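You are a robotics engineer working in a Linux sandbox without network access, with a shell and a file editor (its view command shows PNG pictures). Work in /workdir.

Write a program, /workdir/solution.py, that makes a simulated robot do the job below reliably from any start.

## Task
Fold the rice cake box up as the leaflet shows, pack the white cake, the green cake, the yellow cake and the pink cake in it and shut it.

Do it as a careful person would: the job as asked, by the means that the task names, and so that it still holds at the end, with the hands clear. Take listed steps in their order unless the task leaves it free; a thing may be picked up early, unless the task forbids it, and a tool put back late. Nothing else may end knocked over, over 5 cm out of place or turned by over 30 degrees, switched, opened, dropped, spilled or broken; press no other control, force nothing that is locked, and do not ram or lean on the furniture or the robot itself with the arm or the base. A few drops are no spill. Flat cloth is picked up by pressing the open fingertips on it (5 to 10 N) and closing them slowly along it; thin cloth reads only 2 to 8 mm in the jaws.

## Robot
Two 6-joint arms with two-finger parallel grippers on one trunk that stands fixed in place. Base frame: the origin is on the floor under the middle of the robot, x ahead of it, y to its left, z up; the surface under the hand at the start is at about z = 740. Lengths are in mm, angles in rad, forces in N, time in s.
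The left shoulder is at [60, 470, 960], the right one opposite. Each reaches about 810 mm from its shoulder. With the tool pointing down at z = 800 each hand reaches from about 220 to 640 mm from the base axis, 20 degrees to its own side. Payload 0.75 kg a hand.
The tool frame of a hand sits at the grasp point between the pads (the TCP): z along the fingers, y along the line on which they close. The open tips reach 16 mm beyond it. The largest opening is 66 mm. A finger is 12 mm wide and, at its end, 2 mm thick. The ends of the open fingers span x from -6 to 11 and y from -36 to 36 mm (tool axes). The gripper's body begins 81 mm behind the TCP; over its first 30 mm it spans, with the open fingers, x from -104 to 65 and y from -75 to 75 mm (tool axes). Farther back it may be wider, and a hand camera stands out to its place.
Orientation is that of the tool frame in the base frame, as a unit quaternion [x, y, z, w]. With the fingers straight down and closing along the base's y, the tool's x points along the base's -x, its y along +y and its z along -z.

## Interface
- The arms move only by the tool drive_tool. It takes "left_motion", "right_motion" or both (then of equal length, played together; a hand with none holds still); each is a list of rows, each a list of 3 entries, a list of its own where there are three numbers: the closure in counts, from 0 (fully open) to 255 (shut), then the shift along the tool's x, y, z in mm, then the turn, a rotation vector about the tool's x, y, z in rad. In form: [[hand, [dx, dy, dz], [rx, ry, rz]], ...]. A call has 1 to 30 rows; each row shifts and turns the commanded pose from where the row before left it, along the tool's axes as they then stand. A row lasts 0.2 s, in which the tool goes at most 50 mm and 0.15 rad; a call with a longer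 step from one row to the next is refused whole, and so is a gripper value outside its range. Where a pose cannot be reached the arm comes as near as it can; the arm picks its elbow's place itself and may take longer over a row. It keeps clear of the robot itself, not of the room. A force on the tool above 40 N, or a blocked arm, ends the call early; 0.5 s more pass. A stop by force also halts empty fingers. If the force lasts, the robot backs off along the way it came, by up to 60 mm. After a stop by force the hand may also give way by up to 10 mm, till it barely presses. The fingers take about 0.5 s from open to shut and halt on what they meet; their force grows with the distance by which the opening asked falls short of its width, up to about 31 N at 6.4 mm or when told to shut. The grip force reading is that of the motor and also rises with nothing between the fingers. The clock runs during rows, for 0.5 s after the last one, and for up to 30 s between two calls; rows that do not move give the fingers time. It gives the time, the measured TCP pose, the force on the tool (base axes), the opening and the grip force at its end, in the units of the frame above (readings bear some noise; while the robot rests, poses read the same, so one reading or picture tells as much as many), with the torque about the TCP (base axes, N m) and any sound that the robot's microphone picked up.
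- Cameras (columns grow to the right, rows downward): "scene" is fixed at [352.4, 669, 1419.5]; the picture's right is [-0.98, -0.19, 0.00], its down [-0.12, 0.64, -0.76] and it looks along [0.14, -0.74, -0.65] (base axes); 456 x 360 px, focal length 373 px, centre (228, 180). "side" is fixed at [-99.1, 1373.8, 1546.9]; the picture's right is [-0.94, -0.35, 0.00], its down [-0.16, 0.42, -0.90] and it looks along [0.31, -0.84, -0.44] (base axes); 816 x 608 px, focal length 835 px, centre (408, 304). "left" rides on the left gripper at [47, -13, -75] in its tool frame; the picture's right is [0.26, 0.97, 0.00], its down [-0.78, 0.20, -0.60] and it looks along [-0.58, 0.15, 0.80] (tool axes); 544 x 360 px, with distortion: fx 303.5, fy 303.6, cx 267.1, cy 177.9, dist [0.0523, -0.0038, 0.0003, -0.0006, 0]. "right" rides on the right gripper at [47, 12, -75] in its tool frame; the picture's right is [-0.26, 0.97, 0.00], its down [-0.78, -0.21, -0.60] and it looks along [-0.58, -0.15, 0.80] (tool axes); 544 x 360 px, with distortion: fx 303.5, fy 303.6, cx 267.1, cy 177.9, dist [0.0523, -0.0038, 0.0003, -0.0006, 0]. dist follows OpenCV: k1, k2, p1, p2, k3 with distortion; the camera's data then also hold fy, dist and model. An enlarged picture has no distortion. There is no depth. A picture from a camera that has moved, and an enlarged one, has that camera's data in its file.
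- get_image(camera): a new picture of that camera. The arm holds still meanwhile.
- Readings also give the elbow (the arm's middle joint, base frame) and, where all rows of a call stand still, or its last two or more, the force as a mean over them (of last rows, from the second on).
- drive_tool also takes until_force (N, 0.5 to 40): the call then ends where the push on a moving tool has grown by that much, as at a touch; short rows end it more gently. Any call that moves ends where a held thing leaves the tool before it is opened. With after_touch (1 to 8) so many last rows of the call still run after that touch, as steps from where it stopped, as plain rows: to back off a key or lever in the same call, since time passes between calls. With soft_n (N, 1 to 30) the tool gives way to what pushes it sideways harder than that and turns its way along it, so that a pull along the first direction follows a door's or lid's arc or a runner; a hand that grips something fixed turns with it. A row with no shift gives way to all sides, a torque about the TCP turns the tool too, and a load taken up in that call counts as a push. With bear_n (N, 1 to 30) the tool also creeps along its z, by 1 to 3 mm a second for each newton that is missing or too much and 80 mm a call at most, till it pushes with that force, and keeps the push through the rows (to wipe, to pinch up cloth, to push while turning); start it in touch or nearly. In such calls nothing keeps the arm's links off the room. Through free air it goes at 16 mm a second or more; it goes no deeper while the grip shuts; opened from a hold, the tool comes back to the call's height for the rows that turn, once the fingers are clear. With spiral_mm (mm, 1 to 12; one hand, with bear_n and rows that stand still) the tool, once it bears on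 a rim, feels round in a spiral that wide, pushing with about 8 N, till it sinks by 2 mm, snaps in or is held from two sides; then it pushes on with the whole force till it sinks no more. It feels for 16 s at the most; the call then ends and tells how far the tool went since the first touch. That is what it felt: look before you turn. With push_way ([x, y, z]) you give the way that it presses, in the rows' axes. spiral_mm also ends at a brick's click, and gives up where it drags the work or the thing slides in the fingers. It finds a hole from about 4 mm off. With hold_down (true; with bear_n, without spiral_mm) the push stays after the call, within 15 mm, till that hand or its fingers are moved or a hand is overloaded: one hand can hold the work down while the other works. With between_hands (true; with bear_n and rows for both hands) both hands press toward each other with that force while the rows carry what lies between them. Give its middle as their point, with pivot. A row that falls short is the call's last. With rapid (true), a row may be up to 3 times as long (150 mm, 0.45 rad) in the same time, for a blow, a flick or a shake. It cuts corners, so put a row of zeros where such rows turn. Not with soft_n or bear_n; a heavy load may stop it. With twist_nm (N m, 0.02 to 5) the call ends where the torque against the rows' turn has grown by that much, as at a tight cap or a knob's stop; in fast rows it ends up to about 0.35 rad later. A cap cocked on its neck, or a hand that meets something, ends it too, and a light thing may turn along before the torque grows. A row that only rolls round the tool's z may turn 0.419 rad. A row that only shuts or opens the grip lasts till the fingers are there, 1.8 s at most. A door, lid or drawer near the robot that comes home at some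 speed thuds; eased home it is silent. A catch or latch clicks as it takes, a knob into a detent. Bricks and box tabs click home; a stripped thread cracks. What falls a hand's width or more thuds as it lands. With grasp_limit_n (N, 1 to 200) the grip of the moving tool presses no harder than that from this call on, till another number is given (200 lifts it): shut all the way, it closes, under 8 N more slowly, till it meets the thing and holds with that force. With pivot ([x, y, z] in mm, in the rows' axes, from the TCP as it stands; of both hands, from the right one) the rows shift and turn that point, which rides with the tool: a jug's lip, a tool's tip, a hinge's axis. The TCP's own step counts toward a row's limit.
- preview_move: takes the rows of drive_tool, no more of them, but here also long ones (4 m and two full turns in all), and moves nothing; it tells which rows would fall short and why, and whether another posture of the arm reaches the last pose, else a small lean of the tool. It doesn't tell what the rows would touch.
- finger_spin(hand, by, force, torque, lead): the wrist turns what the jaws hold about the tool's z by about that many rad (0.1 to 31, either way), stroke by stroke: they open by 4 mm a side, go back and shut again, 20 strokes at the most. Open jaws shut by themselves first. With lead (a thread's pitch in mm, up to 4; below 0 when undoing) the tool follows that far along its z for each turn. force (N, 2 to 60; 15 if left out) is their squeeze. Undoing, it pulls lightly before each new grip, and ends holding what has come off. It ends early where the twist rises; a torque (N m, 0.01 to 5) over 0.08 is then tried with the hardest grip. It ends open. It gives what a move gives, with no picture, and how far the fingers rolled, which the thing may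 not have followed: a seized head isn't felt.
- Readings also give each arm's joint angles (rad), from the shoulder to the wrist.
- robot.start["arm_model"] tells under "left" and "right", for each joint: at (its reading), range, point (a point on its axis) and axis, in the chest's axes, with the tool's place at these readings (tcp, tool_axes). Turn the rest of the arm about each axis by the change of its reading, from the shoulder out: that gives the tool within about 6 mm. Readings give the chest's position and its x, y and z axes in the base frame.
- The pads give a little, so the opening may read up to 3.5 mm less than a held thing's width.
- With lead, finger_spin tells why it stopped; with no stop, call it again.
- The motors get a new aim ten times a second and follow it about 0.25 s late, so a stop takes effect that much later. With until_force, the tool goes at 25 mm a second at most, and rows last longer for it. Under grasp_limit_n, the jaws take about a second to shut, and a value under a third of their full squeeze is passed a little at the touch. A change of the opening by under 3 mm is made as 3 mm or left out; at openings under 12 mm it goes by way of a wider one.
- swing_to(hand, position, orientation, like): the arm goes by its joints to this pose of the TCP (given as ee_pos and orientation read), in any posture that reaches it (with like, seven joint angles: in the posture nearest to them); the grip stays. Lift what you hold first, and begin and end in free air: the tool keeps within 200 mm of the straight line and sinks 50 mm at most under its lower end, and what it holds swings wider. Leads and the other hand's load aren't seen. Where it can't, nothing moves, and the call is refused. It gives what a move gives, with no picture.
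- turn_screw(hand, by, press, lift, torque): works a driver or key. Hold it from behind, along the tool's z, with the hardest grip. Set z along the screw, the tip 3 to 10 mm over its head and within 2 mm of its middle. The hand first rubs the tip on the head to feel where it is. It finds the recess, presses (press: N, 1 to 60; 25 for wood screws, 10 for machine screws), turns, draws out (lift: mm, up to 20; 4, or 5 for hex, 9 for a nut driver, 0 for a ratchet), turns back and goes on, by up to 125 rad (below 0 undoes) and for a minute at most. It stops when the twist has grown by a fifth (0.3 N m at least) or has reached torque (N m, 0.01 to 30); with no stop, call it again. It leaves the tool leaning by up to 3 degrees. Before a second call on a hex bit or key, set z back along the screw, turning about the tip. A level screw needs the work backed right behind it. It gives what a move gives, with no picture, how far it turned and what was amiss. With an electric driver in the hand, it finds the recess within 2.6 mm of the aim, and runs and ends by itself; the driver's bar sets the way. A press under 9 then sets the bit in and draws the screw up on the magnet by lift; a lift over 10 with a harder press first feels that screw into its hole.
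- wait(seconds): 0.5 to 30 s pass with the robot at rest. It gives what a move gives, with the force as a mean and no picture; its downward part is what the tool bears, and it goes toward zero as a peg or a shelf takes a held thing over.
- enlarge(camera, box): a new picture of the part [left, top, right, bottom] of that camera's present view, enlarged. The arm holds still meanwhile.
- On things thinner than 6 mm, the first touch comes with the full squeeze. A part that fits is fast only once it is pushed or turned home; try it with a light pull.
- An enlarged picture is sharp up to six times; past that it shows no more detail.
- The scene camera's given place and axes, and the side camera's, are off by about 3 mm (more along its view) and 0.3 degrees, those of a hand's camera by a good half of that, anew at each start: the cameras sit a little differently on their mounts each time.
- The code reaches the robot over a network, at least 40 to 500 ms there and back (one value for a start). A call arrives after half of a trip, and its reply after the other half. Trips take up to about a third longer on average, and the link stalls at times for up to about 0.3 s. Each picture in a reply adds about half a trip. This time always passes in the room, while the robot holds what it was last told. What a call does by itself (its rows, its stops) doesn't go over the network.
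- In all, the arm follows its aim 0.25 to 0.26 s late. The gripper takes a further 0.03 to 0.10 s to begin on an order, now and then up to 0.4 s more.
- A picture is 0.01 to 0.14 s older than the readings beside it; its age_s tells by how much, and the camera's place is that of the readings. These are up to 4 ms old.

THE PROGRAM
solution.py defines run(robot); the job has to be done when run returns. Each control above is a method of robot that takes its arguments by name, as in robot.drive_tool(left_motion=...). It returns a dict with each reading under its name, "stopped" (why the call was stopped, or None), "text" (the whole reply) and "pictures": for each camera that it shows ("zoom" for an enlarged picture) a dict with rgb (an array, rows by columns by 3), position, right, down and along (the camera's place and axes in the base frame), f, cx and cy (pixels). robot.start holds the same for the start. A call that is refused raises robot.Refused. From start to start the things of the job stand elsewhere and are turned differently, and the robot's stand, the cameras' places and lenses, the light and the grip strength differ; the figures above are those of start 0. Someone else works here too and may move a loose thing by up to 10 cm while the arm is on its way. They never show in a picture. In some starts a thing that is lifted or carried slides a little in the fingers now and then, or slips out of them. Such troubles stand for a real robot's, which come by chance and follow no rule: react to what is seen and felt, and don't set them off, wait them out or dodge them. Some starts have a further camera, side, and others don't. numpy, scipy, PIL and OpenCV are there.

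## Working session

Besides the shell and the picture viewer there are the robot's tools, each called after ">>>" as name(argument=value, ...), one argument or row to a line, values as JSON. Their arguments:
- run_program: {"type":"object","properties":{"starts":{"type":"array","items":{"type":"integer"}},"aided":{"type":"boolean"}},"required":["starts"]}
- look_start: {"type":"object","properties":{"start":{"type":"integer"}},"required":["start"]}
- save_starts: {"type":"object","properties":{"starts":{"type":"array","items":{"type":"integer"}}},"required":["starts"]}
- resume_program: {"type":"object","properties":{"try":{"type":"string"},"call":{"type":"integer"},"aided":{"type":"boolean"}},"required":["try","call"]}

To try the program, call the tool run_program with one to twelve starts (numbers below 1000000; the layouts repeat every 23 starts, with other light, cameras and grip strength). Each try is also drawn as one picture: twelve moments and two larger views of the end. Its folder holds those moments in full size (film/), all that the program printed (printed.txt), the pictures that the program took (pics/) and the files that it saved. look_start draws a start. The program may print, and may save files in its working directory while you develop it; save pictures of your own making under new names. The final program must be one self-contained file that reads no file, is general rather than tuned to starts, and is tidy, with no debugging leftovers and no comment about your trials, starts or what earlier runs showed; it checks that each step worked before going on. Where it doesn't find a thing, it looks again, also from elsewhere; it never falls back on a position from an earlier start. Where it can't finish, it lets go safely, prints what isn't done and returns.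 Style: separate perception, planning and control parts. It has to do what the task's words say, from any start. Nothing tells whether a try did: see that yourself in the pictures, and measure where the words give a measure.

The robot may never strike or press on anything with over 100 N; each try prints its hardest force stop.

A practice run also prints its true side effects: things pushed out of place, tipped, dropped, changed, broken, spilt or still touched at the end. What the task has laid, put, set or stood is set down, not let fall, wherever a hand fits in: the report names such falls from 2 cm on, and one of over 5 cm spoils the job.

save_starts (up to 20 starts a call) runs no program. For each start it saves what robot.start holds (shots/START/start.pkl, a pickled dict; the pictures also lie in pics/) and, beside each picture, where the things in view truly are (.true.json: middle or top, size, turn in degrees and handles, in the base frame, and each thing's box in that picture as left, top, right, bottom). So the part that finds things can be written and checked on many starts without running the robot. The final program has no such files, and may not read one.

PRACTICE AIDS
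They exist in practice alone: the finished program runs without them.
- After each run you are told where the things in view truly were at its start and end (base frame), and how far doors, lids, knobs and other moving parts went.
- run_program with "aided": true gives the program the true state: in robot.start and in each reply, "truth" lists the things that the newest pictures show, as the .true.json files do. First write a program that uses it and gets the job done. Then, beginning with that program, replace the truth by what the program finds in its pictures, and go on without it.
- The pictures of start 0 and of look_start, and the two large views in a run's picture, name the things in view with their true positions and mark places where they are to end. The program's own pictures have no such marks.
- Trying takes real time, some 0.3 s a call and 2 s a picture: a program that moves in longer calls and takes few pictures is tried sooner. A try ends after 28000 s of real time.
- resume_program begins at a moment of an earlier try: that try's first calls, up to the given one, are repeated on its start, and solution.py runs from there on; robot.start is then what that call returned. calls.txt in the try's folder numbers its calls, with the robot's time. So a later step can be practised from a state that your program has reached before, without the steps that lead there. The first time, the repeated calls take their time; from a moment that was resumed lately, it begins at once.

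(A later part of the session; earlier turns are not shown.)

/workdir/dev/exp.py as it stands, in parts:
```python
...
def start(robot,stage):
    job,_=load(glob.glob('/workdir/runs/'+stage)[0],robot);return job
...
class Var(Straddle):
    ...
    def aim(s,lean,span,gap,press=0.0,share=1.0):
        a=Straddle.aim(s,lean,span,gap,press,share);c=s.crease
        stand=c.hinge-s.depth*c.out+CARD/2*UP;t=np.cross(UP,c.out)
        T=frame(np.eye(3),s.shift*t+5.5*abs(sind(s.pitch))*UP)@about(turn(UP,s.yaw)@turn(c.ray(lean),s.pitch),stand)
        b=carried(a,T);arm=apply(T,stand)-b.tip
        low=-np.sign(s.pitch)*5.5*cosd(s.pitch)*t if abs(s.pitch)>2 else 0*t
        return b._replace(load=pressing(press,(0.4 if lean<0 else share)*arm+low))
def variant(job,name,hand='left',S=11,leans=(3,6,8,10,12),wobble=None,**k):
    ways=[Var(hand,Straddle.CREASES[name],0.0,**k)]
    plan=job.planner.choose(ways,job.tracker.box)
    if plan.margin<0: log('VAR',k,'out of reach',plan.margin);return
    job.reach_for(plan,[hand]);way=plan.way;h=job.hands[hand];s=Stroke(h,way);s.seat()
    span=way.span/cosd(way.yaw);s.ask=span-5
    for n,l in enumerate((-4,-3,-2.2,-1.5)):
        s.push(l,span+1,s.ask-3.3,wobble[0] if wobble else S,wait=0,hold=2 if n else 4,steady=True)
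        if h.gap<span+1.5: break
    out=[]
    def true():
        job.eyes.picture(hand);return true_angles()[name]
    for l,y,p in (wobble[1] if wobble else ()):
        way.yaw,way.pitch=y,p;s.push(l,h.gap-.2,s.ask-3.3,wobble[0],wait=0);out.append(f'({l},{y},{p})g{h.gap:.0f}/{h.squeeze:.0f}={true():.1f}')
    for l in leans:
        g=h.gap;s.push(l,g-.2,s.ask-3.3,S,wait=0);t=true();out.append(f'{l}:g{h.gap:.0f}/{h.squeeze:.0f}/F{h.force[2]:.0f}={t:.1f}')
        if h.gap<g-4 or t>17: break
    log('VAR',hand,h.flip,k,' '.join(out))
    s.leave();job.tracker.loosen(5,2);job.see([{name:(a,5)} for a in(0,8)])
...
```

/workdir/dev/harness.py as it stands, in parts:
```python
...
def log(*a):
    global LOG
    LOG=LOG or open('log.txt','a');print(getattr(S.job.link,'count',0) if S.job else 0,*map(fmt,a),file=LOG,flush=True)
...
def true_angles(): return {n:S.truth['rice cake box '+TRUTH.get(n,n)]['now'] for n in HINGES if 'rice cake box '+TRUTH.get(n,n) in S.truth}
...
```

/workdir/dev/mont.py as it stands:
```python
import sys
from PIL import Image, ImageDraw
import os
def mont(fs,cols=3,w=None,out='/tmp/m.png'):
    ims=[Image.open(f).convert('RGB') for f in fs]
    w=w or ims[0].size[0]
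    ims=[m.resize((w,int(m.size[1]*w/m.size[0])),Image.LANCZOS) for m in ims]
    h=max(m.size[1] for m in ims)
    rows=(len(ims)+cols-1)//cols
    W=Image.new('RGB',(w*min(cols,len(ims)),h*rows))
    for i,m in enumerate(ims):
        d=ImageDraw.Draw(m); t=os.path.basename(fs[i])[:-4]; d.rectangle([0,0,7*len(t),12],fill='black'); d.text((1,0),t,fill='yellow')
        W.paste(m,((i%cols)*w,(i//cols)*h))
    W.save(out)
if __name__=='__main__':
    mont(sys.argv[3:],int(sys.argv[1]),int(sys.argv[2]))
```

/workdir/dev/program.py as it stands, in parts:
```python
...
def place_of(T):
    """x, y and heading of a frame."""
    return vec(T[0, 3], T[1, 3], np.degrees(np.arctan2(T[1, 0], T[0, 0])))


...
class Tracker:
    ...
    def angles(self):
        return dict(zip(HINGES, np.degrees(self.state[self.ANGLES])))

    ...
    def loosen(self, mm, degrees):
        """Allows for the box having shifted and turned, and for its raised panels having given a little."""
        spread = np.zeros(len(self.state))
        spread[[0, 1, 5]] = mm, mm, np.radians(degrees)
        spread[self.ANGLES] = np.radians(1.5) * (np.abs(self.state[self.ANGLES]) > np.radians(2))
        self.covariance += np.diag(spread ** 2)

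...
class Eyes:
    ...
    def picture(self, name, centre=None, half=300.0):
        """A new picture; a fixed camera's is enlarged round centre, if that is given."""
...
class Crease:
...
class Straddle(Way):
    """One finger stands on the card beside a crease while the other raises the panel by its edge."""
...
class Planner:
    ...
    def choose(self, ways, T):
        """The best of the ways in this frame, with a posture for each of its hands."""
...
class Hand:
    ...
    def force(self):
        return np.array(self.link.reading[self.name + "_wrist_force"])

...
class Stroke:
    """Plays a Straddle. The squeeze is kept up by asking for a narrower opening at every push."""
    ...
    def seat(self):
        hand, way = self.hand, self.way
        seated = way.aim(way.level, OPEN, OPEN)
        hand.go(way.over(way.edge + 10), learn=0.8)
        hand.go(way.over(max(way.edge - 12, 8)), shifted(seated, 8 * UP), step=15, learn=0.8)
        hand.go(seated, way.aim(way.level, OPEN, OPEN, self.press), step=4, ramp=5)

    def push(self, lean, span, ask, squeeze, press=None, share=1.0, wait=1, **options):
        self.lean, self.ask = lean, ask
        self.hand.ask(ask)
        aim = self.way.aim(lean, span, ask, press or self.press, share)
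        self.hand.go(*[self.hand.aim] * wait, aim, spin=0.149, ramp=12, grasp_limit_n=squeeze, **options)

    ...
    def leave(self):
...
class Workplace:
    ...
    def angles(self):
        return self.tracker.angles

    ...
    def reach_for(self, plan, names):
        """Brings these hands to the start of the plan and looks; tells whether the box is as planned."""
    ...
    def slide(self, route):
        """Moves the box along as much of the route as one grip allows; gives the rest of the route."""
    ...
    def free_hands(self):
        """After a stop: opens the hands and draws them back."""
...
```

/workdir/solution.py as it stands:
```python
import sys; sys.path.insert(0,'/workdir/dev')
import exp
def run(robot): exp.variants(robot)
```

```bash
cd /workdir; grep -E "VAR|STOP|>>|Trace|Error" runs/065_start0/log.txt | cut -c1-330; tail -3 runs/065_start0/printed.txt
```

```text
188 VAR left -1 {} 3:g58/9/F13=8.7 6:g57/9/F12=11.0 8:g57/9/F14=12.8 10:g57/9/F14=14.1 12:g47/0/F15=0.1
207 VAR left 1 {'flip': 1} 3:g58/9/F16=8.4 6:g58/10/F14=11.7 8:g58/8/F14=13.1 10:g46/0/F16=0.1
222 VAR left -1 {'yaw': 7} 3:g60/9/F15=7.9 6:g47/0/F15=0.1
238 VAR left -1 {'yaw': -7} 3:g60/10/F19=8.3 6:g60/9/F15=10.8 8:g45/0/F18=0.1
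250 VAR left -1 {'pitch': 15} 3:g50/0/F18=0.5
270 VAR left -1 {'pitch': -15} 3:g52/10/F14=6.7 6:g51/12/F13=8.8 8:g51/12/F14=10.2 10:g51/12/F16=11.8 12:g51/11/F16=13.4
290 VAR left -1 {'shift': 50} 3:g60/9/F20=9.4 6:g60/9/F18=12.0 8:g60/9/F16=13.9 10:g60/9/F18=14.5 12:g42/0/F18=0.1
309 VAR left 1 {'shift': -50} 3:g58/9/F11=9.0 6:g57/9/F10=11.5 8:g57/9/F12=12.6 10:g38/0/F13=0.0
323 VAR right -1 {} 3:g48/0/F22=1.3
352 VAR left -1 {'yaw': 6} (-3,6,18)g51/3=-0.0 (-3,-6,18)g46/0=0.0 (-3,-6,0)g42/0=-0.1 (-3,0,0)g39/0=-0.1 3:g35/0/F12=0.1 6:g31/0/F13=0.1 8:g27/0/F14=0.0 10:g25/0/F14=0.1 12:g20/0/F13=0.1
377 VAR left -1 {'yaw': -6} (-3,-6,18)g59/4=1.3 (-3,6,18)g59/7=0.0 (-3,6,0)g59/5=0.0 (-3,0,0)g59/3=0.2 3:g58/10/F15=6.7 6:g57/10/F15=9.9 8:g45/2/F8=0.1
400 VAR left -1 {'yaw': 6} (-3,6,-18)g52/4=0.1 (-3,-6,-18)g52/7=0.5 (-3,-6,0)g50/3=0.4 (-3,0,0)g51/4=0.2 3:g50/10/F11=6.6 6:g46/0/F11=0.2
428 VAR left -1 {'yaw': -6} (-3,-6,-18)g57/4=3.3 (-3,6,-18)g48/4=1.1 (-3,6,0)g48/12=2.8 (-3,0,0)g47/4=1.7 3:g46/11/F12=7.3 6:g46/11/F14=9.4 8:g46/11/F14=11.1 10:g46/11/F16=12.5 12:g22/0/F15=0.1
```

```bash
cd /workdir; for r in 055 056 057 058 060 061 062 063; do echo "== $r"; grep -E "A/B" runs/${r}_start0/log.txt | sed 's/ q \[[^]]*\]//' | head -12 | cut -c1-150; done
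```

```text
== 055
177 seated 0 d=11 A/B [-1.8 -76 1.1] [-1.6 -140 -1.7] gap 64.4 F [2.9 -1.5 22.5]
180 A/B [-1.8 -75 1.1] [-1.3 -135 -1.7] gap 59.4 F [-1.0 3.4 23.6] 9.3 0.3
182 -1 A/B [-1.7 -75 1.5] [-1.3 -134 1.7] gap 59.1 F [6.6 -7.6 13.4] 9.0 3.8
184 2 A/B [-2.9 -76 0.5] [-2.6 -135 3.7] gap 59.1 F [6.9 -5.9 13.3] 9.2 7.5
186 5 A/B [-2.1 -75 1.2] [-1.6 -133 7.0] gap 58.7 F [6.5 -6.8 13.8] 9.2 10.5
188 5 A/B [-2.7 -75 1.2] [-2.4 -134 7.2] gap 58.7 F [3.1 -3.4 15.6] 8.9 10.8
190 8 A/B [-2.3 -75 0.7] [-2.1 -133 8.8] gap 58.7 F [5.0 -7.6 13.8] 8.9 13.3
192 11 A/B [-2.1 -76 0.6] [-2.4 -107 5.9] gap 32.3 F [0.4 2.4 17.6] 0.2 0.1
== 056
177 seated 0 d=11 A/B [-2.1 -76 1.2] [-1.3 -141 -1.2] gap 64.4 F [4.7 -2.1 23.2]
193 seated -0 d=11 A/B [-0.3 -77 1.3] [0.5 -141 -1.4] gap 64.4 F [-0.8 2.1 31]
204 seated 0 d=11 A/B [-3.1 -76 0.7] [-2.0 -139 -2.1] gap 63.4 F [-5.7 7.6 26.8]
215 seated 0 d=11 A/B [-2.7 -76 1.3] [-2.1 -141 -1.5] gap 65.0 F [-1.8 4.5 26.6]
226 seated 0 d=11 A/B [-0.3 -74 1.6] [1.0 -139 -1.1] gap 64.7 F [-3.0 4.1 29.1]
241 seated 0 d=11 A/B [-1.1 -74 1.5] [0.2 -138 -1.4] gap 63.7 F [-2.3 6.8 32]
== 057
177 seated 0 d=11 A/B [-2.4 -76 1.0] [-2.0 -141 -1.9] gap 64.4 F [5.1 -3.5 15.8]
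180 dug A/B [-2.4 -84 2.4] [-2.4 -137 -2.1] gap 53.1 F [-2.5 1.8 24.1] 0.0
193 seated 0 d=11 A/B [-0.5 -75 1.2] [0.7 -140 -1.7] gap 65.0 F [-3.3 5.2 18.5]
196 dug A/B [0.2 -87 5.2] [0.7 -140 -0.8] gap 52.5 F [-4.2 5.9 28.0] 0.0
208 seated 0 d=11 A/B [-5.1 -77 0.8] [-4.4 -142 -2.1] gap 65.3 F [0.1 -0.0 17.3]
210 dug A/B [-4.3 -90 4.2] [-3.9 -140 -1.4] gap 51.2 F [-2.0 1.1 25.2] 1.5
== 058
177 seated 0 d=11 A/B [-2.8 -77 0.7] [-2.0 -141 -1.9] gap 64.4 F [1.9 0.6 20.9]
205 seated -0 d=11 A/B [2.3 -77 1.3] [2.6 -142 -1.5] gap 65.0 F [-3.7 7.5 24.2]
223 seated 0 d=11 A/B [-2.5 -78 1.1] [-1.2 -142 -1.8] gap 63.7 F [-4.1 6.9 25.8]
== 060
177 seated 0 d=11 A/B [-1.9 -76 1.3] [-1.0 -140 -1.3] gap 64.4 F [4.9 -2.4 23.0]
184 -1 A/B [-2.2 -77 1.4] [-1.2 -135 1.4] gap 58.7 F [5.7 -6.7 15.2] 10.7 3.7
186 2 A/B [-2.1 -76 0.8] [-1.2 -135 4.0] gap 58.7 F [6.1 -4.5 22.8] 10.8 7.4
188 5 A/B [-2.8 -76 0.7] [-2.0 -134 6.4] gap 58.4 F [5.8 -5.7 24.7] 11.7 10.5
190 7 A/B [-2.6 -76 1.4] [-1.8 -134 8.7] gap 58.4 F [5.9 -7.4 22.9] 11.2 12.2
192 8.5 A/B [-2.3 -76 1.3] [-1.8 -133 9.8] gap 58.4 F [7.0 -9.7 24.8] 11.1 13.3
194 10 A/B [-2.4 -76 1.5] [-3.0 -131 10.8] gap 55.4 F [4.2 -5.9 27.3] 0.1 0.1
196 11.5 A/B [-2.6 -76 1.1] [-2.9 -106 6.1] gap 30.4 F [1.6 -0.5 27.7] 0.0 0.1
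== 061
177 seated 0 d=11 A/B [-2.3 -77 0.8] [-1.8 -141 -1.8] gap 64.4 F [4.4 -1.7 22.9]
185 l5 A/B [-1.9 -76 1.3] [-1.0 -134 7.1] gap 57.8 F [5.7 -5.4 23.4] 10.4 10.5 296.6
187 wait0 A/B [-2.7 -76 1.6] [-1.9 -134 7.7] gap 57.8 F [5.5 -6.3 24.0] 11.6 10.9 301.5
189 wait1 A/B [-2.7 -77 1.3] [-1.8 -134 7.4] gap 57.4 F [3.9 -5.3 22.7] 12.5 10.9 306.3
191 wait2 A/B [-2.4 -77 1.3] [-1.5 -134 7.5] gap 57.4 F [4.7 -4.9 22.4] 11.0 10.9 311.2
193 back A/B [-2.9 -77 0.4] [-2.1 -134 0.3] gap 57.8 F [-5.2 6.0 29.3] 12.8 3.1 312.3
195 l5b A/B [-2.4 -77 1.6] [-1.6 -134 7.1] gap 57.4 F [4.2 -4.4 24.4] 11.4 10.0 313.4
197 back2 A/B [-2.2 -77 0.8] [-1.4 -135 1.0] gap 57.8 F [-3.6 5.5 28.8] 12.3 3.4 314.4
199 l5c A/B [-2.4 -77 1.3] [-1.6 -134 6.9] gap 57.4 F [4.4 -5.4 24.3] 11.5 10.0 315.5
== 062
189 seated 0 d=11 A/B [-1.9 -75 1.0] [-1.0 -139 -1.7] gap 64.4 F [0.3 0.6 22.9]
== 063
177 seated 0 d=11 A/B [-1.8 -76 0.9] [-1.3 -140 -1.9] gap 64.4 F [5.9 -4.8 21.4]
```

```bash
cd /workdir; for r in 056 057 058 063; do echo "== $r"; grep -E "TRIAL|T4|trial" runs/${r}_start0/log.txt | cut -c1-260; done; tail -4 runs/063_start0/log.txt | cut -c1-300; for s in 0 1 7 10; do echo "== 054 $s"; grep -E " pry |seated|=====" runs/054_start$s/log.txt | grep -A1 -E "seated -?[0-8] " | grep -v "^--" | sed -E 's/ A\/B.*F / F /; s/gap //' | cut -c1-170 | paste - - | head -14; done
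```

```text
== 056
184 TRIAL  right side 5 5 -4:58/6/24 0:58/6/15 2:58/6/13 4:58/6/14 6:58/5/14 8:55/0/15 10:42/0/17
195 TRIAL  right side 7 7 -4:63/6/28 0:54/3/21
206 TRIAL  right side 25 25 -4:58/18/26 0:52/10/18
217 TRIAL  right side 18 18 -4:59/18/25 0:53/13/15
232 TRIAL  right side 14 14 -4:60/12/28 0:60/15/18 2:60/15/19 4:60/14/18 6:58/9/16 8:36/1/20
245 TRIAL  right side 8 (10, 12, 14, 16, 18, 18, 18, 18, 18) -4:63/5/29 0:60/8/18 3:60/12/15 6:42/1/17
== 057
184 TRIAL right side 6 9 -6 28 -0.6 -4:60/4/15 1:50/0/12 5:46/0/13
199 TRIAL right side 6 13 -8 30 -0.8 -4:63/4/16 1:48/0/14
214 TRIAL right side 6 11 -8 30 -0.8 -4:60/4/14 1:47/0/13 5:43/0/13 8:43/0/13 11:39/0/12
== 058
196 TRIAL right side 9 (9, 9, 12, 14, 14, 14, 14) 30 -4:58/7/21 -1:58/7/13(29) 1:58/7/19(37) 3:58/12/29(38) 6:57/15/28(40) 9:57/15/30(40) 11:31/0/35(35)
214 TRIAL right side 9 (9, 9, 14, 18, 18, 18, 18) 33 -4:62/6/25 -3:58/9/23 -1:58/9/13(29) 1:58/8/20(37) 3:58/12/28(42) 6:57/18/32(43) 9:57/17/33(44) 11:57/17/33(43) 12:25/0/39(37)
231 TRIAL right side 9 (9, 9, 12, 12, 12, 12, 12, 12, 12, 12) 30 -4:61/5/22 -3:57/9/26 -1:57/8/15(29) 1:57/8/22(37) 3:57/12/29(38) 6:57/12/29(38) 9:56/11/28(40) 12:28/0/36(35)
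== 063
184 TRIAL right side 15 26 -4:58/10/22 0:58/9/12 1:53/15/24 4:53.1/15/22 7:52.8/15/25 9:52.5/14/27 11:46.5/0/27
174 look lr 230/300 [326 82 -18.5] sL=86 feL=-8 beL=-8
177 seated 0 d=11 A/B [-1.8 -76 0.9] [-1.3 -140 -1.9] gap 64.4 F [5.9 -4.8 21.4] q [66, 55, 61, -5, 68, 46]
184 TRIAL right side 15 26 -4:58/10/22 0:58/9/12 1:53/15/24 4:53.1/15/22 7:52.8/15/25 9:52.5/14/27 11:46.5/0/27
187 look lr 244/338,244/338,244/338 [328 91 -19.4]
== 054 0
65 seated 0 d=11 F [3.7 -1.1 17.6] q [40, 30, 110, 0, 41, 11]	67 pry 20 -4:57/9/20 12:49/0/18
76 seated 0 d=11 F [5.5 -5.6 17.9] q [40, 30, 111, 1, 40, 10]	78 pry 20 -4:59/9/23 12:50/0/20
87 seated 0 d=11 F [-3.4 -1.0 20.3] q [40, 31, 110, 1, 41, 10]	90 pry 20 -4:61/8/25 12:56/10/27 22:43/0/24
99 seated 3 d=11 F [2.4 -2.4 19.2] q [40, 31, 109, 1, 41, 11]	102 pry 20 -3:59/8/20 12:58/5/20 22:45/0/16
111 seated 5 d=11 F [-0.6 -0.8 20.6] q [40, 32, 108, 0, 42, 12]	116 pry 50 -3:59/8/22 12:58/5/24 22:57/8/22 30:56/4/24 38:55/5/24
177 seated 0 d=11 F [5.4 -3.4 23.4] q [66, 55, 61, -5, 68, 46]	179 pry 20 -4:58/9/22 12:48/0/13
188 seated -0 d=11 F [2.3 -0.8 26.8] q [65, 54, 62, -4, 68, 45]	190 pry 20 -4:59/9/24 12:48/0/15
199 seated -0 d=11 F [-0.4 3.2 29.5] q [66, 54, 63, -4, 67, 45]	201 pry 20 -4:60/8/28 12:48/0/17
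210 seated 0 d=11 F [-3.9 7.6 27.8] q [65, 54, 63, -4, 68, 45]	212 pry 20 -4:60/9/27 12:48/0/17
221 seated -0 d=11 F [3.2 -2.2 25.2] q [66, 54, 63, -4, 67, 46]	223 pry 20 -4:58/10/26 12:50/0/16
232 seated -0 d=11 F [4.1 -1.1 25.0] q [66, 53, 64, -5, 67, 46]	234 pry 20 -4:59/9/25 12:48/0/16
243 seated -0 d=11 F [1.8 -1.1 28.9] q [66, 53, 64, -4, 67, 45]	245 pry 20 -4:58/8/27 12:50/0/17
254 seated -0 d=11 F [2.4 1.3 26.4] q [66, 53, 65, -4, 67, 45]	256 pry 20 -4:60/9/24 12:47/0/14
== 054 1
56 seated 0 d=11 F [0.9 -1.5 23.7] q [27, 25, 122, 8, 33, 35]	58 pry 20 -4:60/9/31 12:49/0/24
67 seated 1 d=11 F [4.0 -2.5 23.3] q [27, 25, 122, 7, 33, 35]	72 pry 50 -4:58/9/29 12:57/9/28 22:56/6/28 30:55/8/27 38:54/5/29
131 seated -0 d=11 F [3.6 -2.5 31] q [47, 61, 48, 4, 75, 65]	134 pry 20 -4:60/9/28 12:59/9/16 22:44/0/15
143 seated 3 d=11 F [0.0 1.5 27.5] q [47, 61, 48, 4, 75, 65]	148 pry 20 -3:58/6/17 12:57/9/15 22:56/5/14 30:54/6/13 38:38/0/9
== 054 7
53 seated -0 d=11 F [4.7 -1.0 -2.0] q [-17, 2, 136, -1, 84, 27]	58 pry 50 -4:51/0/-1 12:48/0/0 22:45/0/0 30:42/0/1 38:39/0/1
67 seated 0 d=11 F [2.8 -0.1 1.1] q [-28, 0, 137, 2, 82, 18]	69 pry 20 -4:53/0/0 12:49/0/-1
78 seated -0 d=11 F [2.8 0.4 1.1] q [-28, 0, 137, 3, 82, 18]	83 pry 50 -4:51/0/1 12:48/0/1 22:45/0/0 30:42/0/1 38:39/0/2
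92 seated -0 d=11 F [3.7 -0.4 1.5] q [-32, -1, 137, 5, 81, 15]	94 pry 20 -4:53/0/2 12:49/0/1
103 seated -0 d=11 F [5.8 -0.2 -1.0] q [-32, 0, 137, 5, 81, 15]	108 pry 50 -4:52/0/-0 12:48/0/-0 22:45/0/0 30:42/0/-0 38:39/0/0
117 seated -0 d=11 F [4.3 0.3 -0.2] q [-32, 0, 137, 5, 81, 15]	122 pry 50 -4:51/0/0 12:48/0/1 22:45/0/-0 30:42/0/1 38:39/0/1
131 seated -0 d=11 F [2.4 -0.1 -0.1] q [-32, 0, 137, 5, 81, 15]	136 pry 50 -4:51/0/0 12:48/0/-1 22:45/0/0 30:42/0/1 38:39/0/1
145 seated -0 d=11 F [1.0 -1.0 1.5] q [-32, 0, 136, 5, 81, 15]	150 pry 50 -4:50/0/2 12:48/0/-0 22:45/0/0 30:42/0/1 38:39/0/0
== 054 10
50 seated 0 d=11 F [3.3 -4.7 23.9] q [14, 21, 131, 3, 27, 32]	66 seated 15 d=13 F [-1.6 -1.7 19.6] q [14, 21, 129, 3, 27, 34]
116 seated -0 d=11 F [-1.1 4.5 31] q [36, 47, 75, -2, 60, 63]	119 pry 20 -4:58/9/26 12:56/9/14 22:45/0/12
128 seated 1 d=11 F [2.8 -1.7 29.4] q [36, 47, 76, -2, 59, 62]	131 pry 20 -4:58/6/28 12:56/8/14 22:43/0/14
140 seated 3 d=11 F [-3.9 10.5 33] q [36, 46, 78, -2, 59, 61]	144 pry 20 -3:58/5/21 12:56/7/15 22:56/5/14 30:40/0/12
153 seated 8 d=11 F [2.3 1.0 29.4] q [36, 46, 78, -3, 58, 61]	158 pry 50 -3:57/5/19 12:56/6/14 22:54/6/14 30:52/4/11 38:45/8/15
408 seated -0 d=16 F [1.4 -3.4 20.9] q [13, 30, 111, 1, 36, 49]	410 pry 20 -4:56/9/28 12:45/0/25
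419 seated 1 d=16 F [2.2 -3.6 21.6] q [14, 31, 110, 1, 36, 49]	424 pry 50 -4:55/9/33 12:53/10/30 22:52/5/30 30:50/7/31 38:49/7/33
477 seated 0 d=16 F [-1.0 1.5 24.7] q [3, 34, 103, 0, 45, -58]	480 pry 20 -4:58/7/23 12:56/9/11 22:41/0/8
489 seated 4 d=16 F [0.9 1.8 27.2] q [3, 34, 104, 0, 45, -57]	493 pry 20 -3:57/9/14 12:55/4/12 22:54/5/9 30:42/0/6
568 seated -0 d=16 F [-1.9 -2.7 20.0] q [26, 13, 148, 2, 16, 70]	580 seated -0 d=16 F [-2.0 -1.8 27.7] q [26, 12, 149, 2, 15, 70]
592 seated 0 d=16 F [0.1 -3.0 28.0] q [26, 12, 149, 2, 16, 70]	604 seated 0 d=16 F [0.0 -1.6 17.5] q [26, 12, 149, 1, 15, 70]
606 pry 20 -4:56/9/37 12:45/0/19	615 seated 0 d=16 F [-2.5 -1.7 22.0] q [26, 12, 149, 2, 15, 70]
617 pry 20 -4:55/9/38 12:47/0/22	626 seated 1 d=16 F [-2.0 -1.5 21.1] q [26, 12, 149, 3, 15, 69]
638 seated 1 d=16 F [-2.2 -1.6 23.9] q [26, 12, 149, 2, 15, 70]	650 seated 1 d=16 F [-2.6 -0.6 21.4] q [26, 12, 149, 2, 15, 70]
```

```bash
cd /workdir; cat >> dev/exp.py <<'EOF'

def ears(robot):
    job=start(robot,'054_start0/stage02*');name='right side'
    for k in(dict(pitch=-8),dict(pitch=8),dict(pitch=-28,S=7),dict(pitch=28,S=7),dict(pitch=-15,S=7)):
        try: variant(job,name,leans=(-1,2,5,8,10,12,14,16),**k)
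        except Stopped: job.free_hands();job.see()
    name='right back ear';Straddle.CREASES[name]=Crease(78.2,-108,U,56.3)
    for S in(7,7):
        variant(job,name,S=S,leans=(0,3,6,9,12,15,18,22,26,30),most=40)
EOF
sed -i 's/wobble=None,\*\*k/wobble=None,most=17,**k/; s/or t>17: break/or t>most: break/' dev/exp.py
sed -i "s|    for l,y,p in (wobble\[1\] if wobble else ()):|    out.append(fingers(h).split(' F')[0])\n&|" dev/exp.py
sed -i 's/exp.variants/exp.ears/' solution.py
```

```text
(no output)
```

>>> resume_program(
  try="054_start0",
  call=171,
  aided=true,
)

```text
start 0: the program ran to its end; ended at 350 s after 72 calls; force stops 0; side effects: none; picture: runs/066_start0/film.png
truly, at the start (base frame, mm): rice cake box middle [314.0, 114.0, 741.0], turned -113.0 degrees; white cake middle [425.0, -285.0, 767.0], turned 56.0 degrees; rice cake box inside top [315.0, 113.0, 743.0], turned -113.0 degrees; green cake middle [476.0, -204.0, 767.0], turned 64.0 degrees; yellow cake middle [344.0, -234.0, 767.0], turned 52.0 degrees; pink cake middle [395.0, -153.0, 767.0], turned 60.0 degrees; rice cake box back wall middle [412.0, 72.0, 741.0], turned to -0.0 degrees (shut 90.0, open 0.0); rice cake box right side middle [270.0, 12.0, 741.0], turned to 0.0 degrees (shut 90.0, open 0.0); rice cake box right back ear middle [367.0, -30.0, 741.0], turned to 0.0 degrees (shut 90.0, open 0.0); cake board middle [410.0, -219.0, 746.0], turned 58.0 degrees; rice cake box left side middle [357.0, 216.0, 741.0], turned to 0.0 degrees (shut 90.0, open 0.0); rice cake box front wall middle [216.0, 156.0, 741.0], turned to -0.0 degrees (shut 90.0, open 0.0); rice cake box left back ear middle [455.0, 174.0, 741.0], turned to 0.0 degrees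 (shut 90.0, open 0.0); rice cake box lid middle [504.0, 32.0, 741.0], turned to 0.0 degrees (shut 90.0, open 0.0); rice cake box right front ear middle [171.0, 54.0, 741.0], turned to -0.0 degrees (shut 90.0, open 0.0); rice cake box right lid wing middle [468.0, -62.0, 741.0], turned to 0.0 degrees (shut 90.0, open 0.0)
truly, at the end (base frame, mm): rice cake box middle [333.0, 100.0, 741.0], turned -113.0 degrees; white cake middle [425.0, -287.0, 767.0], turned 56.0 degrees; rice cake box inside top [335.0, 99.0, 743.0], turned -113.0 degrees; green cake middle [476.0, -205.0, 767.0], turned 64.0 degrees; yellow cake middle [344.0, -236.0, 767.0], turned 52.0 degrees; pink cake middle [395.0, -154.0, 767.0], turned 60.0 degrees; rice cake box right side middle [291.0, -3.0, 742.0], turned to 0.1 degrees (shut 90.0, open 0.0); rice cake box right back ear middle [388.0, -43.0, 742.0], turned to 0.3 degrees (shut 90.0, open 0.0); rice cake box right front ear middle [191.0, 39.0, 742.0], turned to 0.3 degrees (shut 90.0, open 0.0); rice cake box back wall middle [431.0, 59.0, 742.0], turned to 0.0 degrees (shut 90.0, open 0.0); rice cake box front wall middle [235.0, 141.0, 742.0], turned to 0.3 degrees (shut 90.0, open 0.0); rice cake box wall top middle [209.0, 152.0, 742.0], turned to -0.1 degrees (shut 90.0, open 0.0); rice cake box left side middle [367.0, 182.0, 766.0], turned to 84.6 degrees (shut 90.0, open 0.0); rice cake box inner wall middle [184.0, 162.0, 742.0], turned to -0.0 degrees (shut 90.0, open 0.0); rice cake box right lid wing middle [489.0, -74.0, 742.0], turned to 0.1 degrees (shut 90.0, open 0.0); rice cake box left back ear middle [466.0, 145.0, 766.0], turned to -7.6 degrees (shut 90.0, open 0.0)
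truly, parts that move: rice cake box back wall turns from 90 (shut) to 0 (open) degrees: -0 at the start, -0 to 0.2 on the way, 0 at the end; rice cake box right side turns from 90 (shut) to 0 (open) degrees: 0 at the start, 0 to 10.9 on the way, 0.1 at the end; rice cake box right back ear turns from 90 (shut) to 0 (open) degrees: 0 at the start, 0 to 0.4 on the way, 0.3 at the end; rice cake box left side turns from 90 (shut) to 0 (open) degrees: 0 at the start, 0 to 85.2 on the way, 84.6 at the end; rice cake box front wall turns from 90 (shut) to 0 (open) degrees: -0 at the start, -0 to 0.4 on the way, 0.3 at the end; rice cake box left back ear turns from 90 (shut) to 0 (open) degrees: 0 at the start, -7.6 to 0 on the way, -7.6 at the end; rice cake box lid turns from 90 (shut) to 0 (open) degrees: 0 at the start, 0 to 0 on the way, 0 at the end; rice cake box right front ear turns from 90 (shut) to 0 (open) degrees: -0 at the start, -0 to 0.3 on the way, 0.3 at the end
```

```bash
cd /workdir; grep -E "VAR|STOP|>>|Trace|Error" runs/066_start0/log.txt | cut -c1-330; tail -3 runs/066_start0/printed.txt
```

```text
190 VAR left -1 {'pitch': -8} A/B [-1.2 -84 0.9] [-1.4 -138 -1.8] gap 53.8 -1:g51/8/F11=1.4 2:g50/9/F10=5.0 5:g50/9/F12=7.2 8:g50/9/F11=9.3 10:g50/9/F13=10.9 12:g31/0/F16=0.1
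208 VAR left -1 {'pitch': 8} A/B [-2.2 -78 2.8] [-0.1 -139 0.2] gap 61.1 -1:g58/9/F19=3.4 2:g58/10/F17=6.4 5:g58/9/F17=9.6 8:g39/1/F19=0.1
211 VAR {'pitch': -28} out of reach -41.0
220 VAR left -1 {'pitch': 28} A/B [-2.0 -74 5.5] [3.9 -129 5.6] gap 55.4 -1:g48/0/F17=0.2
240 VAR left -1 {'pitch': -15} A/B [3.7 -83 1.8] [2.3 -140 -0.9] gap 57.4 -1:g57/4/F13=1.2 2:g57/9/F13=5.3 5:g57/8/F14=8.0 8:g56/7/F14=10.8 10:g39/0/F17=0.1
243 VAR {} out of reach -42.7
243 VAR {} out of reach -42.7
```

```bash
cd /workdir; ls runs/062_start0 runs/060_start0 | grep -v "^v0" | tr '\n' ' '; cat runs/062_start0/log.txt | tail -12 | cut -c1-200; sed -n '/def side_zoom/,/^def trial4/p' dev/exp.py
```

```text
runs/060_start0: calls.txt film film.png log.txt pics printed.txt solution.py whole.png z182_shut.png z184_l-1.png z186_l2.png z188_l5.png z190_l7.png z192_l8.5.png z194_l10.png z196_l11.5.png  runs/062_start0: calls.txt film film.png log.txt pics printed.txt solution.py zside.png 172 reach Slide m=22 l+1+1
175 look lr 266/331 [326 82 -18.5] sL=86 feL=-8 beL=-8
183 look lr 270/334 [376 134 -24.0]
183 reach Straddle m=22 l-1+1
186 look lr 255/312 [376 134 -24.0]
189 seated 0 d=11 A/B [-1.9 -75 1.0] [-1.0 -139 -1.7] gap 64.4 F [0.3 0.6 22.9] q [59, 49, 74, -5, 62, 35]
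196 TRIAL right side 9 (9, 9, 12, 12, 12, 12, 12, 12, 12, 12) 25 -4:60/9/22 -1:60/8/13(29) 1:60/8/24(30) 3:60/12/23(32) 6:60/11/25(32) 9:59/10/25(32) 12:32/0/26(31)
199 look lr 272/333,272/333,272/333 [376 139 -24.5]
def side_zoom(job,point,tag,half=14):
    pic=job.side_pic;c=pic.project(point)
    r=job.link.call('enlarge',camera='right',box=[int(c[0]-half*1.5),int(c[1]-half),int(c[0]+half*1.5),int(c[1]+half)])
    im=r['pictures']['zoom']['rgb'][::-1,::-1,::-1];cv2.imwrite(f'z{job.link.count:03d}_{tag}.png',np.clip((im/255.)**.6*255,0,255).astype('u1'))
    return true_angles()
turn4=frame(turn(UP,180),(0,0,0))
def watch(robot):
    job=start(robot,'054_start0/stage02*');name='right side'
    plan=job.approach(partial(Straddle.ways,name));way=plan.way;hand=job.hands['left'];s=Stroke(hand,way);s.seat()
    tgt=apply(job.tracker.box,(0,-136,6));aim=viewpoint(turn4@job.eyes.mounts['right'] if 0 else job.eyes.mounts['right']@turn4,apply(job.tracker.box,(60,-335,195)),tgt);m=job.planner.reach('right',[aim],np.eye(4)[None],Posture(1,1));log('margin',m[0],m[1],aim.tip);assert m[0][0]>5;job.travel(job.hands['right'],aim)
    job.side_pic=job.eyes.picture('right');cv2.imwrite('whole.png',job.side_pic.rgb[...,::-1])
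    span=way.span;s.ask=span-5
    for n,l in enumerate((-4,-3,-2.2,-1.5)):
        s.push(l,span+1,s.ask-3.3,11,wait=0,hold=2 if n else 4,steady=True)
        if hand.gap<span+.3: break
    t=side_zoom(job,tgt,'shut',22)
    for l in(-1,2,5,7,8.5,10,11.5,13):
        s.push(l,hand.gap-.2,s.ask-3.3,13,wait=0);s.press+=np.clip(25-hand.force[2],-8,8);t=side_zoom(job,tgt,f'l{l}',22);log(l,fingers(hand),hand.squeeze,t[name])
        if hand.gap<52: break
    s.leave()
def watch2(robot):
    job=start(robot,'054_start0/stage02*');name='right side'
    plan=job.approach(partial(Straddle.ways,name));way=plan.way;hand=job.hands['left'];s=Stroke(hand,way);s.seat()
    tgt=apply(job.tracker.box,(0,-136,6));aim=viewpoint(job.eyes.mounts['right']@turn4,apply(job.tracker.box,(60,-335,195)),tgt);job.travel(job.hands['right'],aim)
    job.side_pic=job.eyes.picture('right')
    span=way.span;s.ask=span-5
    for n,l in enumerate((-4,-3,-2.2,-1.5)):
        s.push(l,span+1,s.ask-3.3,11,wait=0,hold=2 if n else 4,steady=True)
        if hand.gap<span+.3: break
    t=side_zoom(job,tgt,'shut',12)
    def shot(tag): t=side_zoom(job,tgt,tag,12);log(tag,fingers(hand),hand.squeeze,t[name],job.link.reading['time_s'])
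    s.push(0,hand.gap-.2,s.ask-3.3,13,wait=0);s.press+=8
    s.push(5,hand.gap-.2,s.ask-3.3,13,wait=0);shot('l5')
    for i in range(3): job.link.call('wait',seconds=4);shot(f'wait{i}')
    s.push(-1,hand.gap,s.ask-3.3,13,wait=0);shot('back')
    s.push(5,hand.gap,s.ask-3.3,13,wait=0);shot('l5b')
    s.push(-1,hand.gap,s.ask-3.3,13,wait=0);shot('back2')
    s.push(5,hand.gap,s.ask-3.3,13,wait=0);shot('l5c')
    s.leave()
def moved(robot):
    job=start(robot,'054_start0/stage02*');name='right side'
    r=job.link.call('enlarge',camera='side',box=[380,220,640,410]);cv2.imwrite('zside.png',r['pictures']['zoom']['rgb'][...,::-1])
    p=place_of(job.tracker.box);job.slide(np.linspace(p,p+(65,70,0),6))
    trial3(job,name,9,(9,9,12,12,12,12,12,12,12,12),(-1,1,3,6,9,12,15,18,22,26),want=25)
def trial4(job,name,S,leans,want=26,again=False):
```

```bash
cd /workdir/runs/060_start0; python3 ../../dev/mont.py 3 520 z182_shut.png z184_l-1.png z186_l2.png z188_l5.png z192_l8.5.png z194_l10.png
```

```text
(no output)
```

View /tmp/m.png

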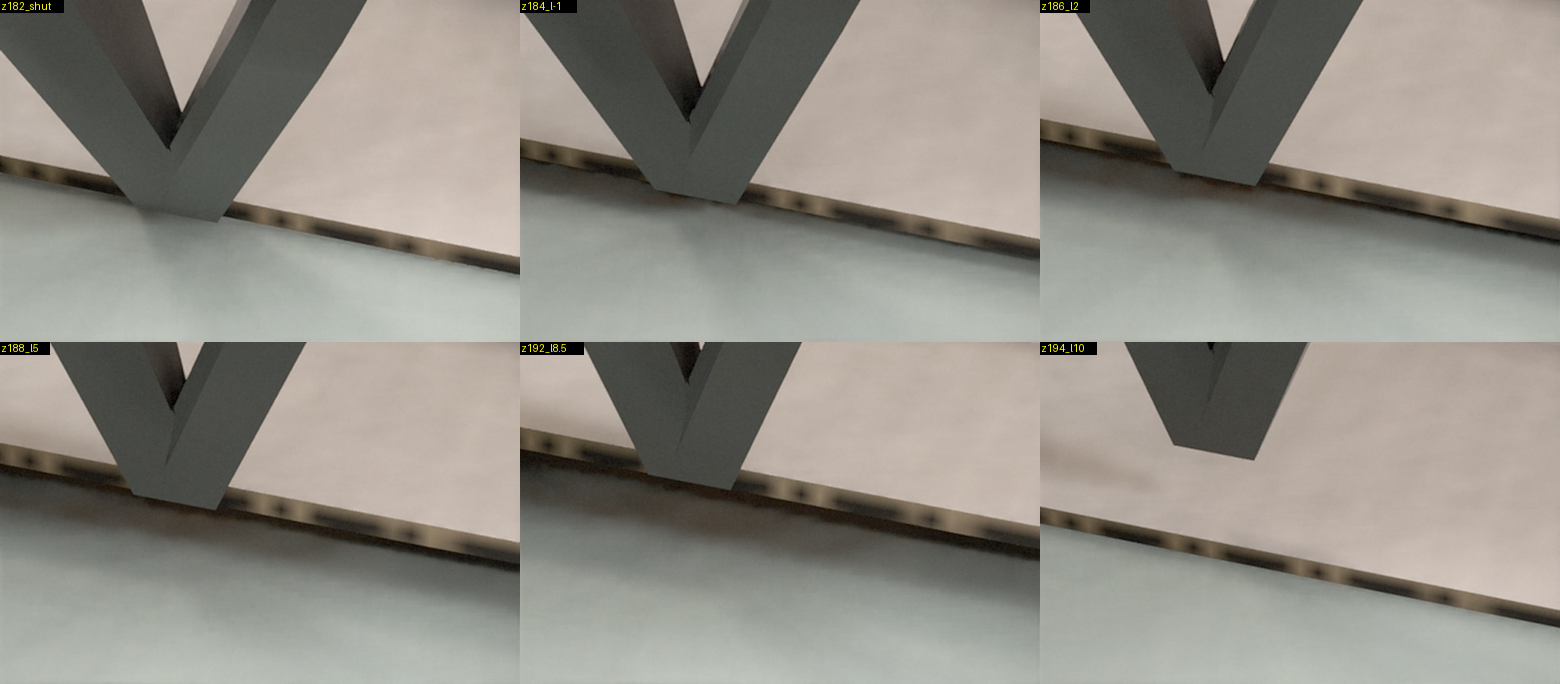

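```bash
cd /workdir; cat >> dev/exp.py <<'EOF'

def walks(robot):
    job=start(robot,'054_start0/stage02*');name='right side'
    for y0,p,y1,S in((-3,-18,7,5),(3,18,-7,5),(-3,-18,10,4),(3,18,-10,4),(0,-18,7,7),(-5,-18,5,5)):
        try: variant(job,name,yaw=y0,leans=(3,6,9,12),most=15.5,wobble=(S,[(0,y0,0),(-1,y0,p),(-1,y1,p),(-1,y1,0)]))
        except Stopped: job.free_hands();job.see()
        if job.angles[name]>2: break
EOF
sed -i 's/exp.ears/exp.walks/' solution.py
sed -i "s|out.append(f'({l},{y},{p})g{h.gap:.0f}/{h.squeeze:.0f}={true():.1f}')|T=inverse(h.frame)@h.tool;b=apply(T,[0,h.flip*h.gap/2,16]);out.append(f'({l},{y},{p})g{h.gap:.0f}/{h.squeeze:.0f}/F{h.force[2]:.0f}/B{b[0]:.0f},{b[2]:.1f}={true():.1f}')|" dev/exp.py
```

```text
(no output)
```

>>> resume_program(
  try="054_start0",
  call=171,
  aided=true,
)

```text
start 0: the program ran to its end; ended at 419 s after 156 calls; force stops 0; side effects: none; picture: runs/067_start0/film.png
truly, at the start (base frame, mm): rice cake box middle [314.0, 114.0, 741.0], turned -113.0 degrees; white cake middle [425.0, -285.0, 767.0], turned 56.0 degrees; rice cake box inside top [315.0, 113.0, 743.0], turned -113.0 degrees; green cake middle [476.0, -204.0, 767.0], turned 64.0 degrees; yellow cake middle [344.0, -234.0, 767.0], turned 52.0 degrees; pink cake middle [395.0, -153.0, 767.0], turned 60.0 degrees; rice cake box back wall middle [412.0, 72.0, 741.0], turned to -0.0 degrees (shut 90.0, open 0.0); rice cake box right side middle [270.0, 12.0, 741.0], turned to 0.0 degrees (shut 90.0, open 0.0); rice cake box right back ear middle [367.0, -30.0, 741.0], turned to 0.0 degrees (shut 90.0, open 0.0); cake board middle [410.0, -219.0, 746.0], turned 58.0 degrees; rice cake box left side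 middle [357.0, 216.0, 741.0], turned to 0.0 degrees (shut 90.0, open 0.0); rice cake box front wall middle [216.0, 156.0, 741.0], turned to -0.0 degrees (shut 90.0, open 0.0); rice cake box left back ear middle [455.0, 174.0, 741.0], turned to 0.0 degrees (shut 90.0, open 0.0); rice cake box lid middle [504.0, 32.0, 741.0], turned to 0.0 degrees (shut 90.0, open 0.0); rice cake box right front ear middle [171.0, 54.0, 741.0], turned to -0.0 degrees (shut 90.0, open 0.0); rice cake box right lid wing middle [468.0, -62.0, 741.0], turned to 0.0 degrees (shut 90.0, open 0.0)
truly, at the end (base frame, mm): rice cake box middle [326.0, 123.0, 741.0], turned -110.0 degrees; white cake middle [425.0, -287.0, 767.0], turned 56.0 degrees; rice cake box inside top [328.0, 123.0, 743.0], turned -110.0 degrees; green cake middle [476.0, -205.0, 767.0], turned 64.0 degrees; yellow cake middle [344.0, -236.0, 767.0], turned 52.0 degrees; pink cake middle [395.0, -154.0, 767.0], turned 60.0 degrees; rice cake box right side middle [288.0, 19.0, 742.0], turned to 0.4 degrees (shut 90.0, open 0.0); rice cake box right back ear middle [387.0, -18.0, 742.0], turned to 0.3 degrees (shut 90.0, open 0.0); rice cake box right front ear middle [187.0, 57.0, 742.0], turned to 0.4 degrees (shut 90.0, open 0.0); rice cake box back wall middle [426.0, 86.0, 742.0], turned to 0.0 degrees (shut 90.0, open 0.0); rice cake box front wall middle [227.0, 160.0, 742.0], turned to 0.1 degrees (shut 90.0, open 0.0); rice cake box wall top middle [201.0, 170.0, 742.0], turned to -0.1 degrees (shut 90.0, open 0.0); rice cake box left side middle [357.0, 207.0, 766.0], turned to 84.3 degrees (shut 90.0, open 0.0); rice cake box right lid wing middle [488.0, -45.0, 742.0], turned to 0.2 degrees (shut 90.0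, open 0.0); rice cake box inner wall middle [175.0, 180.0, 742.0], turned to -0.0 degrees (shut 90.0, open 0.0); rice cake box left back ear middle [458.0, 173.0, 765.0], turned to -7.6 degrees (shut 90.0, open 0.0)
truly, parts that move: rice cake box back wall turns from 90 (shut) to 0 (open) degrees: -0 at the start, -0 to 0.1 on the way, 0 at the end; rice cake box right side turns from 90 (shut) to 0 (open) degrees: 0 at the start, -0.2 to 13.9 on the way, 0.4 at the end; rice cake box right back ear turns from 90 (shut) to 0 (open) degrees: 0 at the start, 0 to 0.4 on the way, 0.3 at the end; rice cake box left side turns from 90 (shut) to 0 (open) degrees: 0 at the start, 0 to 85.2 on the way, 84.3 at the end; rice cake box front wall turns from 90 (shut) to 0 (open) degrees: -0 at the start, -0 to 0.3 on the way, 0.1 at the end; rice cake box left back ear turns from 90 (shut) to 0 (open) degrees: 0 at the start, -7.6 to 0 on the way, -7.6 at the end; rice cake box lid turns from 90 (shut) to 0 (open) degrees: 0 at the start, 0 to 0 on the way, 0 at the end; rice cake box right front ear turns from 90 (shut) to 0 (open) degrees: -0 at the start, -0 to 0.4 on the way, 0.4 at the end
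```

```bash
cd /workdir; grep -E "VAR|STOP|>>|Trace|Error" runs/067_start0/log.txt | cut -c1-400; grep look runs/067_start0/log.txt | cut -d'[' -f2 | tr '\n' ' '
```

```text
194 VAR left -1 {'yaw': -3} A/B [-1.4 -75 0.8] [-3.8 -135 -1.9] gap 60.4 (0,-3,0)g60/4/F14/B-4,2.3=5.2 (-1,-3,-18)g60/6/F26/B-5,-1.4=1.6 (-1,7,-18)g57/6/F20/B3,-1.3=0.9 (-1,7,0)g57/6/F15/B4,0.3=3.5 3:g57/11/F14=8.2 6:g57/11/F14=11.4 9:g57/10/F13=13.9 12:g30/0/F17=0.1
221 VAR left -1 {'yaw': 3} A/B [-2.3 -76 1.2] [2.2 -138 -1.4] gap 61.4 (0,3,0)g59/6/F17/B2,1.8=4.6 (-1,3,18)g42/2/F20/B1,3.2=0.5 (-1,-7,18)g38/0/F15/B-11,3.8=0.4 (-1,-7,0)g35/0/F23/B-11,1.2=-0.0 3:g32/0/F18=0.1 6:g28/0/F17=0.1 9:g25/0/F17=0.1 12:g21/0/F15=0.1
247 VAR left -1 {'yaw': -3} A/B [-1.5 -77 1.2] [-3.7 -138 -1.5] gap 61.1 (0,-3,0)g60/1/F17/B-3,2.9=1.2 (-1,-3,-18)g44/0/F26/B-1,1.1=-0.2 (-1,10,-18)g42/2/F17/B-2,0.8=-0.1 (-1,10,0)g38/0/F14/B-0,1.3=0.1 3:g34/0/F12=0.0 6:g30/0/F12=0.1 9:g30/0/F12=0.2 12:g26/0/F13=0.2
273 VAR left -1 {'yaw': 3} A/B [-0.8 -77 1.1] [3.7 -137 -1.7] gap 61.1 (0,3,0)g51/3/F21/B3,2.6=0.6 (-1,3,18)g44/0/F17/B2,4.2=0.6 (-1,-10,18)g41/0/F16/B-13,4.3=0.6 (-1,-10,0)g38/1/F26/B-13,1.3=-0.0 3:g35/0/F19=0.1 6:g32/0/F18=0.1 9:g28/0/F18=0.1 12:g24/0/F18=0.1
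299 VAR left -1 {'yaw': 0} A/B [-1.6 -76 1.4] [-0.4 -137 -1.4] gap 60.4 (0,0,0)g60/8/F17/B-1,1.9=4.9 (-1,0,-18)g60/6/F26/B-2,-0.8=1.0 (-1,7,-18)g59/5/F20/B3,-0.5=0.8 (-1,7,0)g59/6/F15/B5,0.5=3.1 3:g59/12/F14=8.1 6:g59/11/F12=11.4 9:g58/10/F12=0.7 12:g37/0/F16=0.1
324 VAR left -1 {'yaw': -5} A/B [-2.4 -76 0.5] [-6.6 -135 -2.1] gap 59.7 (0,-5,0)g59/4/F16/B-6,2.6=4.6 (-1,-5,-18)g60/6/F27/B-8,-0.7=1.7 (-1,5,-18)g58/6/F18/B1,-1.0=1.2 (-1,5,0)g58/6/F14/B2,1.1=3.8 3:g58/11/F13=8.1 6:g57/10/F13=11.4 9:g42/0/F17=0.1
326 82 -18.5] err 326 88 -18.3] err 326 88 -18.3] err 324 94 -18.8] err 324 94 -18.8] err 329 102 -19.9] err 329 102 -19.9] err 326 108 -20.4] err 326 107 -20.4] err 324 112 -20.3] err 324 111 -20.3] err 325 119 -20.7] err 
```

```bash
cd /workdir; cat >> dev/exp.py <<'EOF'

def hit(job,name,mode,S,short,press=23,l0=-4,leans=(6,9,12,15)):
    ways=[Var('left',Straddle.CREASES[name],0.0)]
    plan=job.planner.choose(ways,job.tracker.box);job.reach_for(plan,['left']);way=plan.way;h=job.hands['left'];s=Stroke(h,way);s.press=press;s.seat()
    span=way.span;out=[]
    def true():
        job.eyes.picture('left');return true_angles()[name]
    if mode=='hit':
        s.push(l0,span+2,OPEN,S,wait=0,hold=1,steady=True)
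        s.push(l0,span+1,span-short,S,wait=0,hold=3,steady=True);out.append(f'g{h.gap:.0f}/{h.squeeze:.0f}={true():.1f}')
    elif mode=='during':
        s.push(l0,span+2,OPEN,S,wait=0,hold=1,steady=True)
        h.ask(span-short);s.ask=span-short
        h.go(*[way.aim(l,span,s.ask,press) for l in(-4,-3.5,-3,-2,0,3)],spin=.149,ramp=12,grasp_limit_n=S);out.append(f'g{h.gap:.0f}/{h.squeeze:.0f}={true():.1f}')
    for l in leans:
        g=h.gap;s.push(l,g-.2,s.ask-(3.3 if S<100 else 0),S,wait=0);t=true();out.append(f'{l}:g{h.gap:.0f}/{h.squeeze:.0f}/F{h.force[2]:.0f}={t:.1f}')
        if t<3 or t>17: break
    log('VAR',mode,S,short,press,l0,' '.join(out))
    s.leave();job.tracker.loosen(5,2);job.see([{name:(a,5)} for a in(0,8)])
def hits(robot):
    job=start(robot,'054_start0/stage02*');name='right side'
    for a in(('hit',200,4),('hit',200,5,28),('hit',200,6,30,-3),('hit',200,3.5,20,-5),('during',200,4),('during',11,9),('during',200,5,28),('hit',3,9,16),('hit',2,9,12)):
        try: hit(job,name,*a)
        except Stopped: job.free_hands();job.see()
        if job.angles[name]>2: break
    p=place_of(job.tracker.box)
    name='right back ear';Straddle.CREASES[name]=Crease(78.2,-108,U,56.3)
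    job.slide(np.linspace(p,p+(-10,110,10),8))
    for S in(7,7):
        variant(job,name,S=S,leans=(0,3,6,9,12,15,18,22,26,30),most=40)
EOF
sed -i 's/exp.walks/exp.hits/' solution.py
```

```text
(no output)
```

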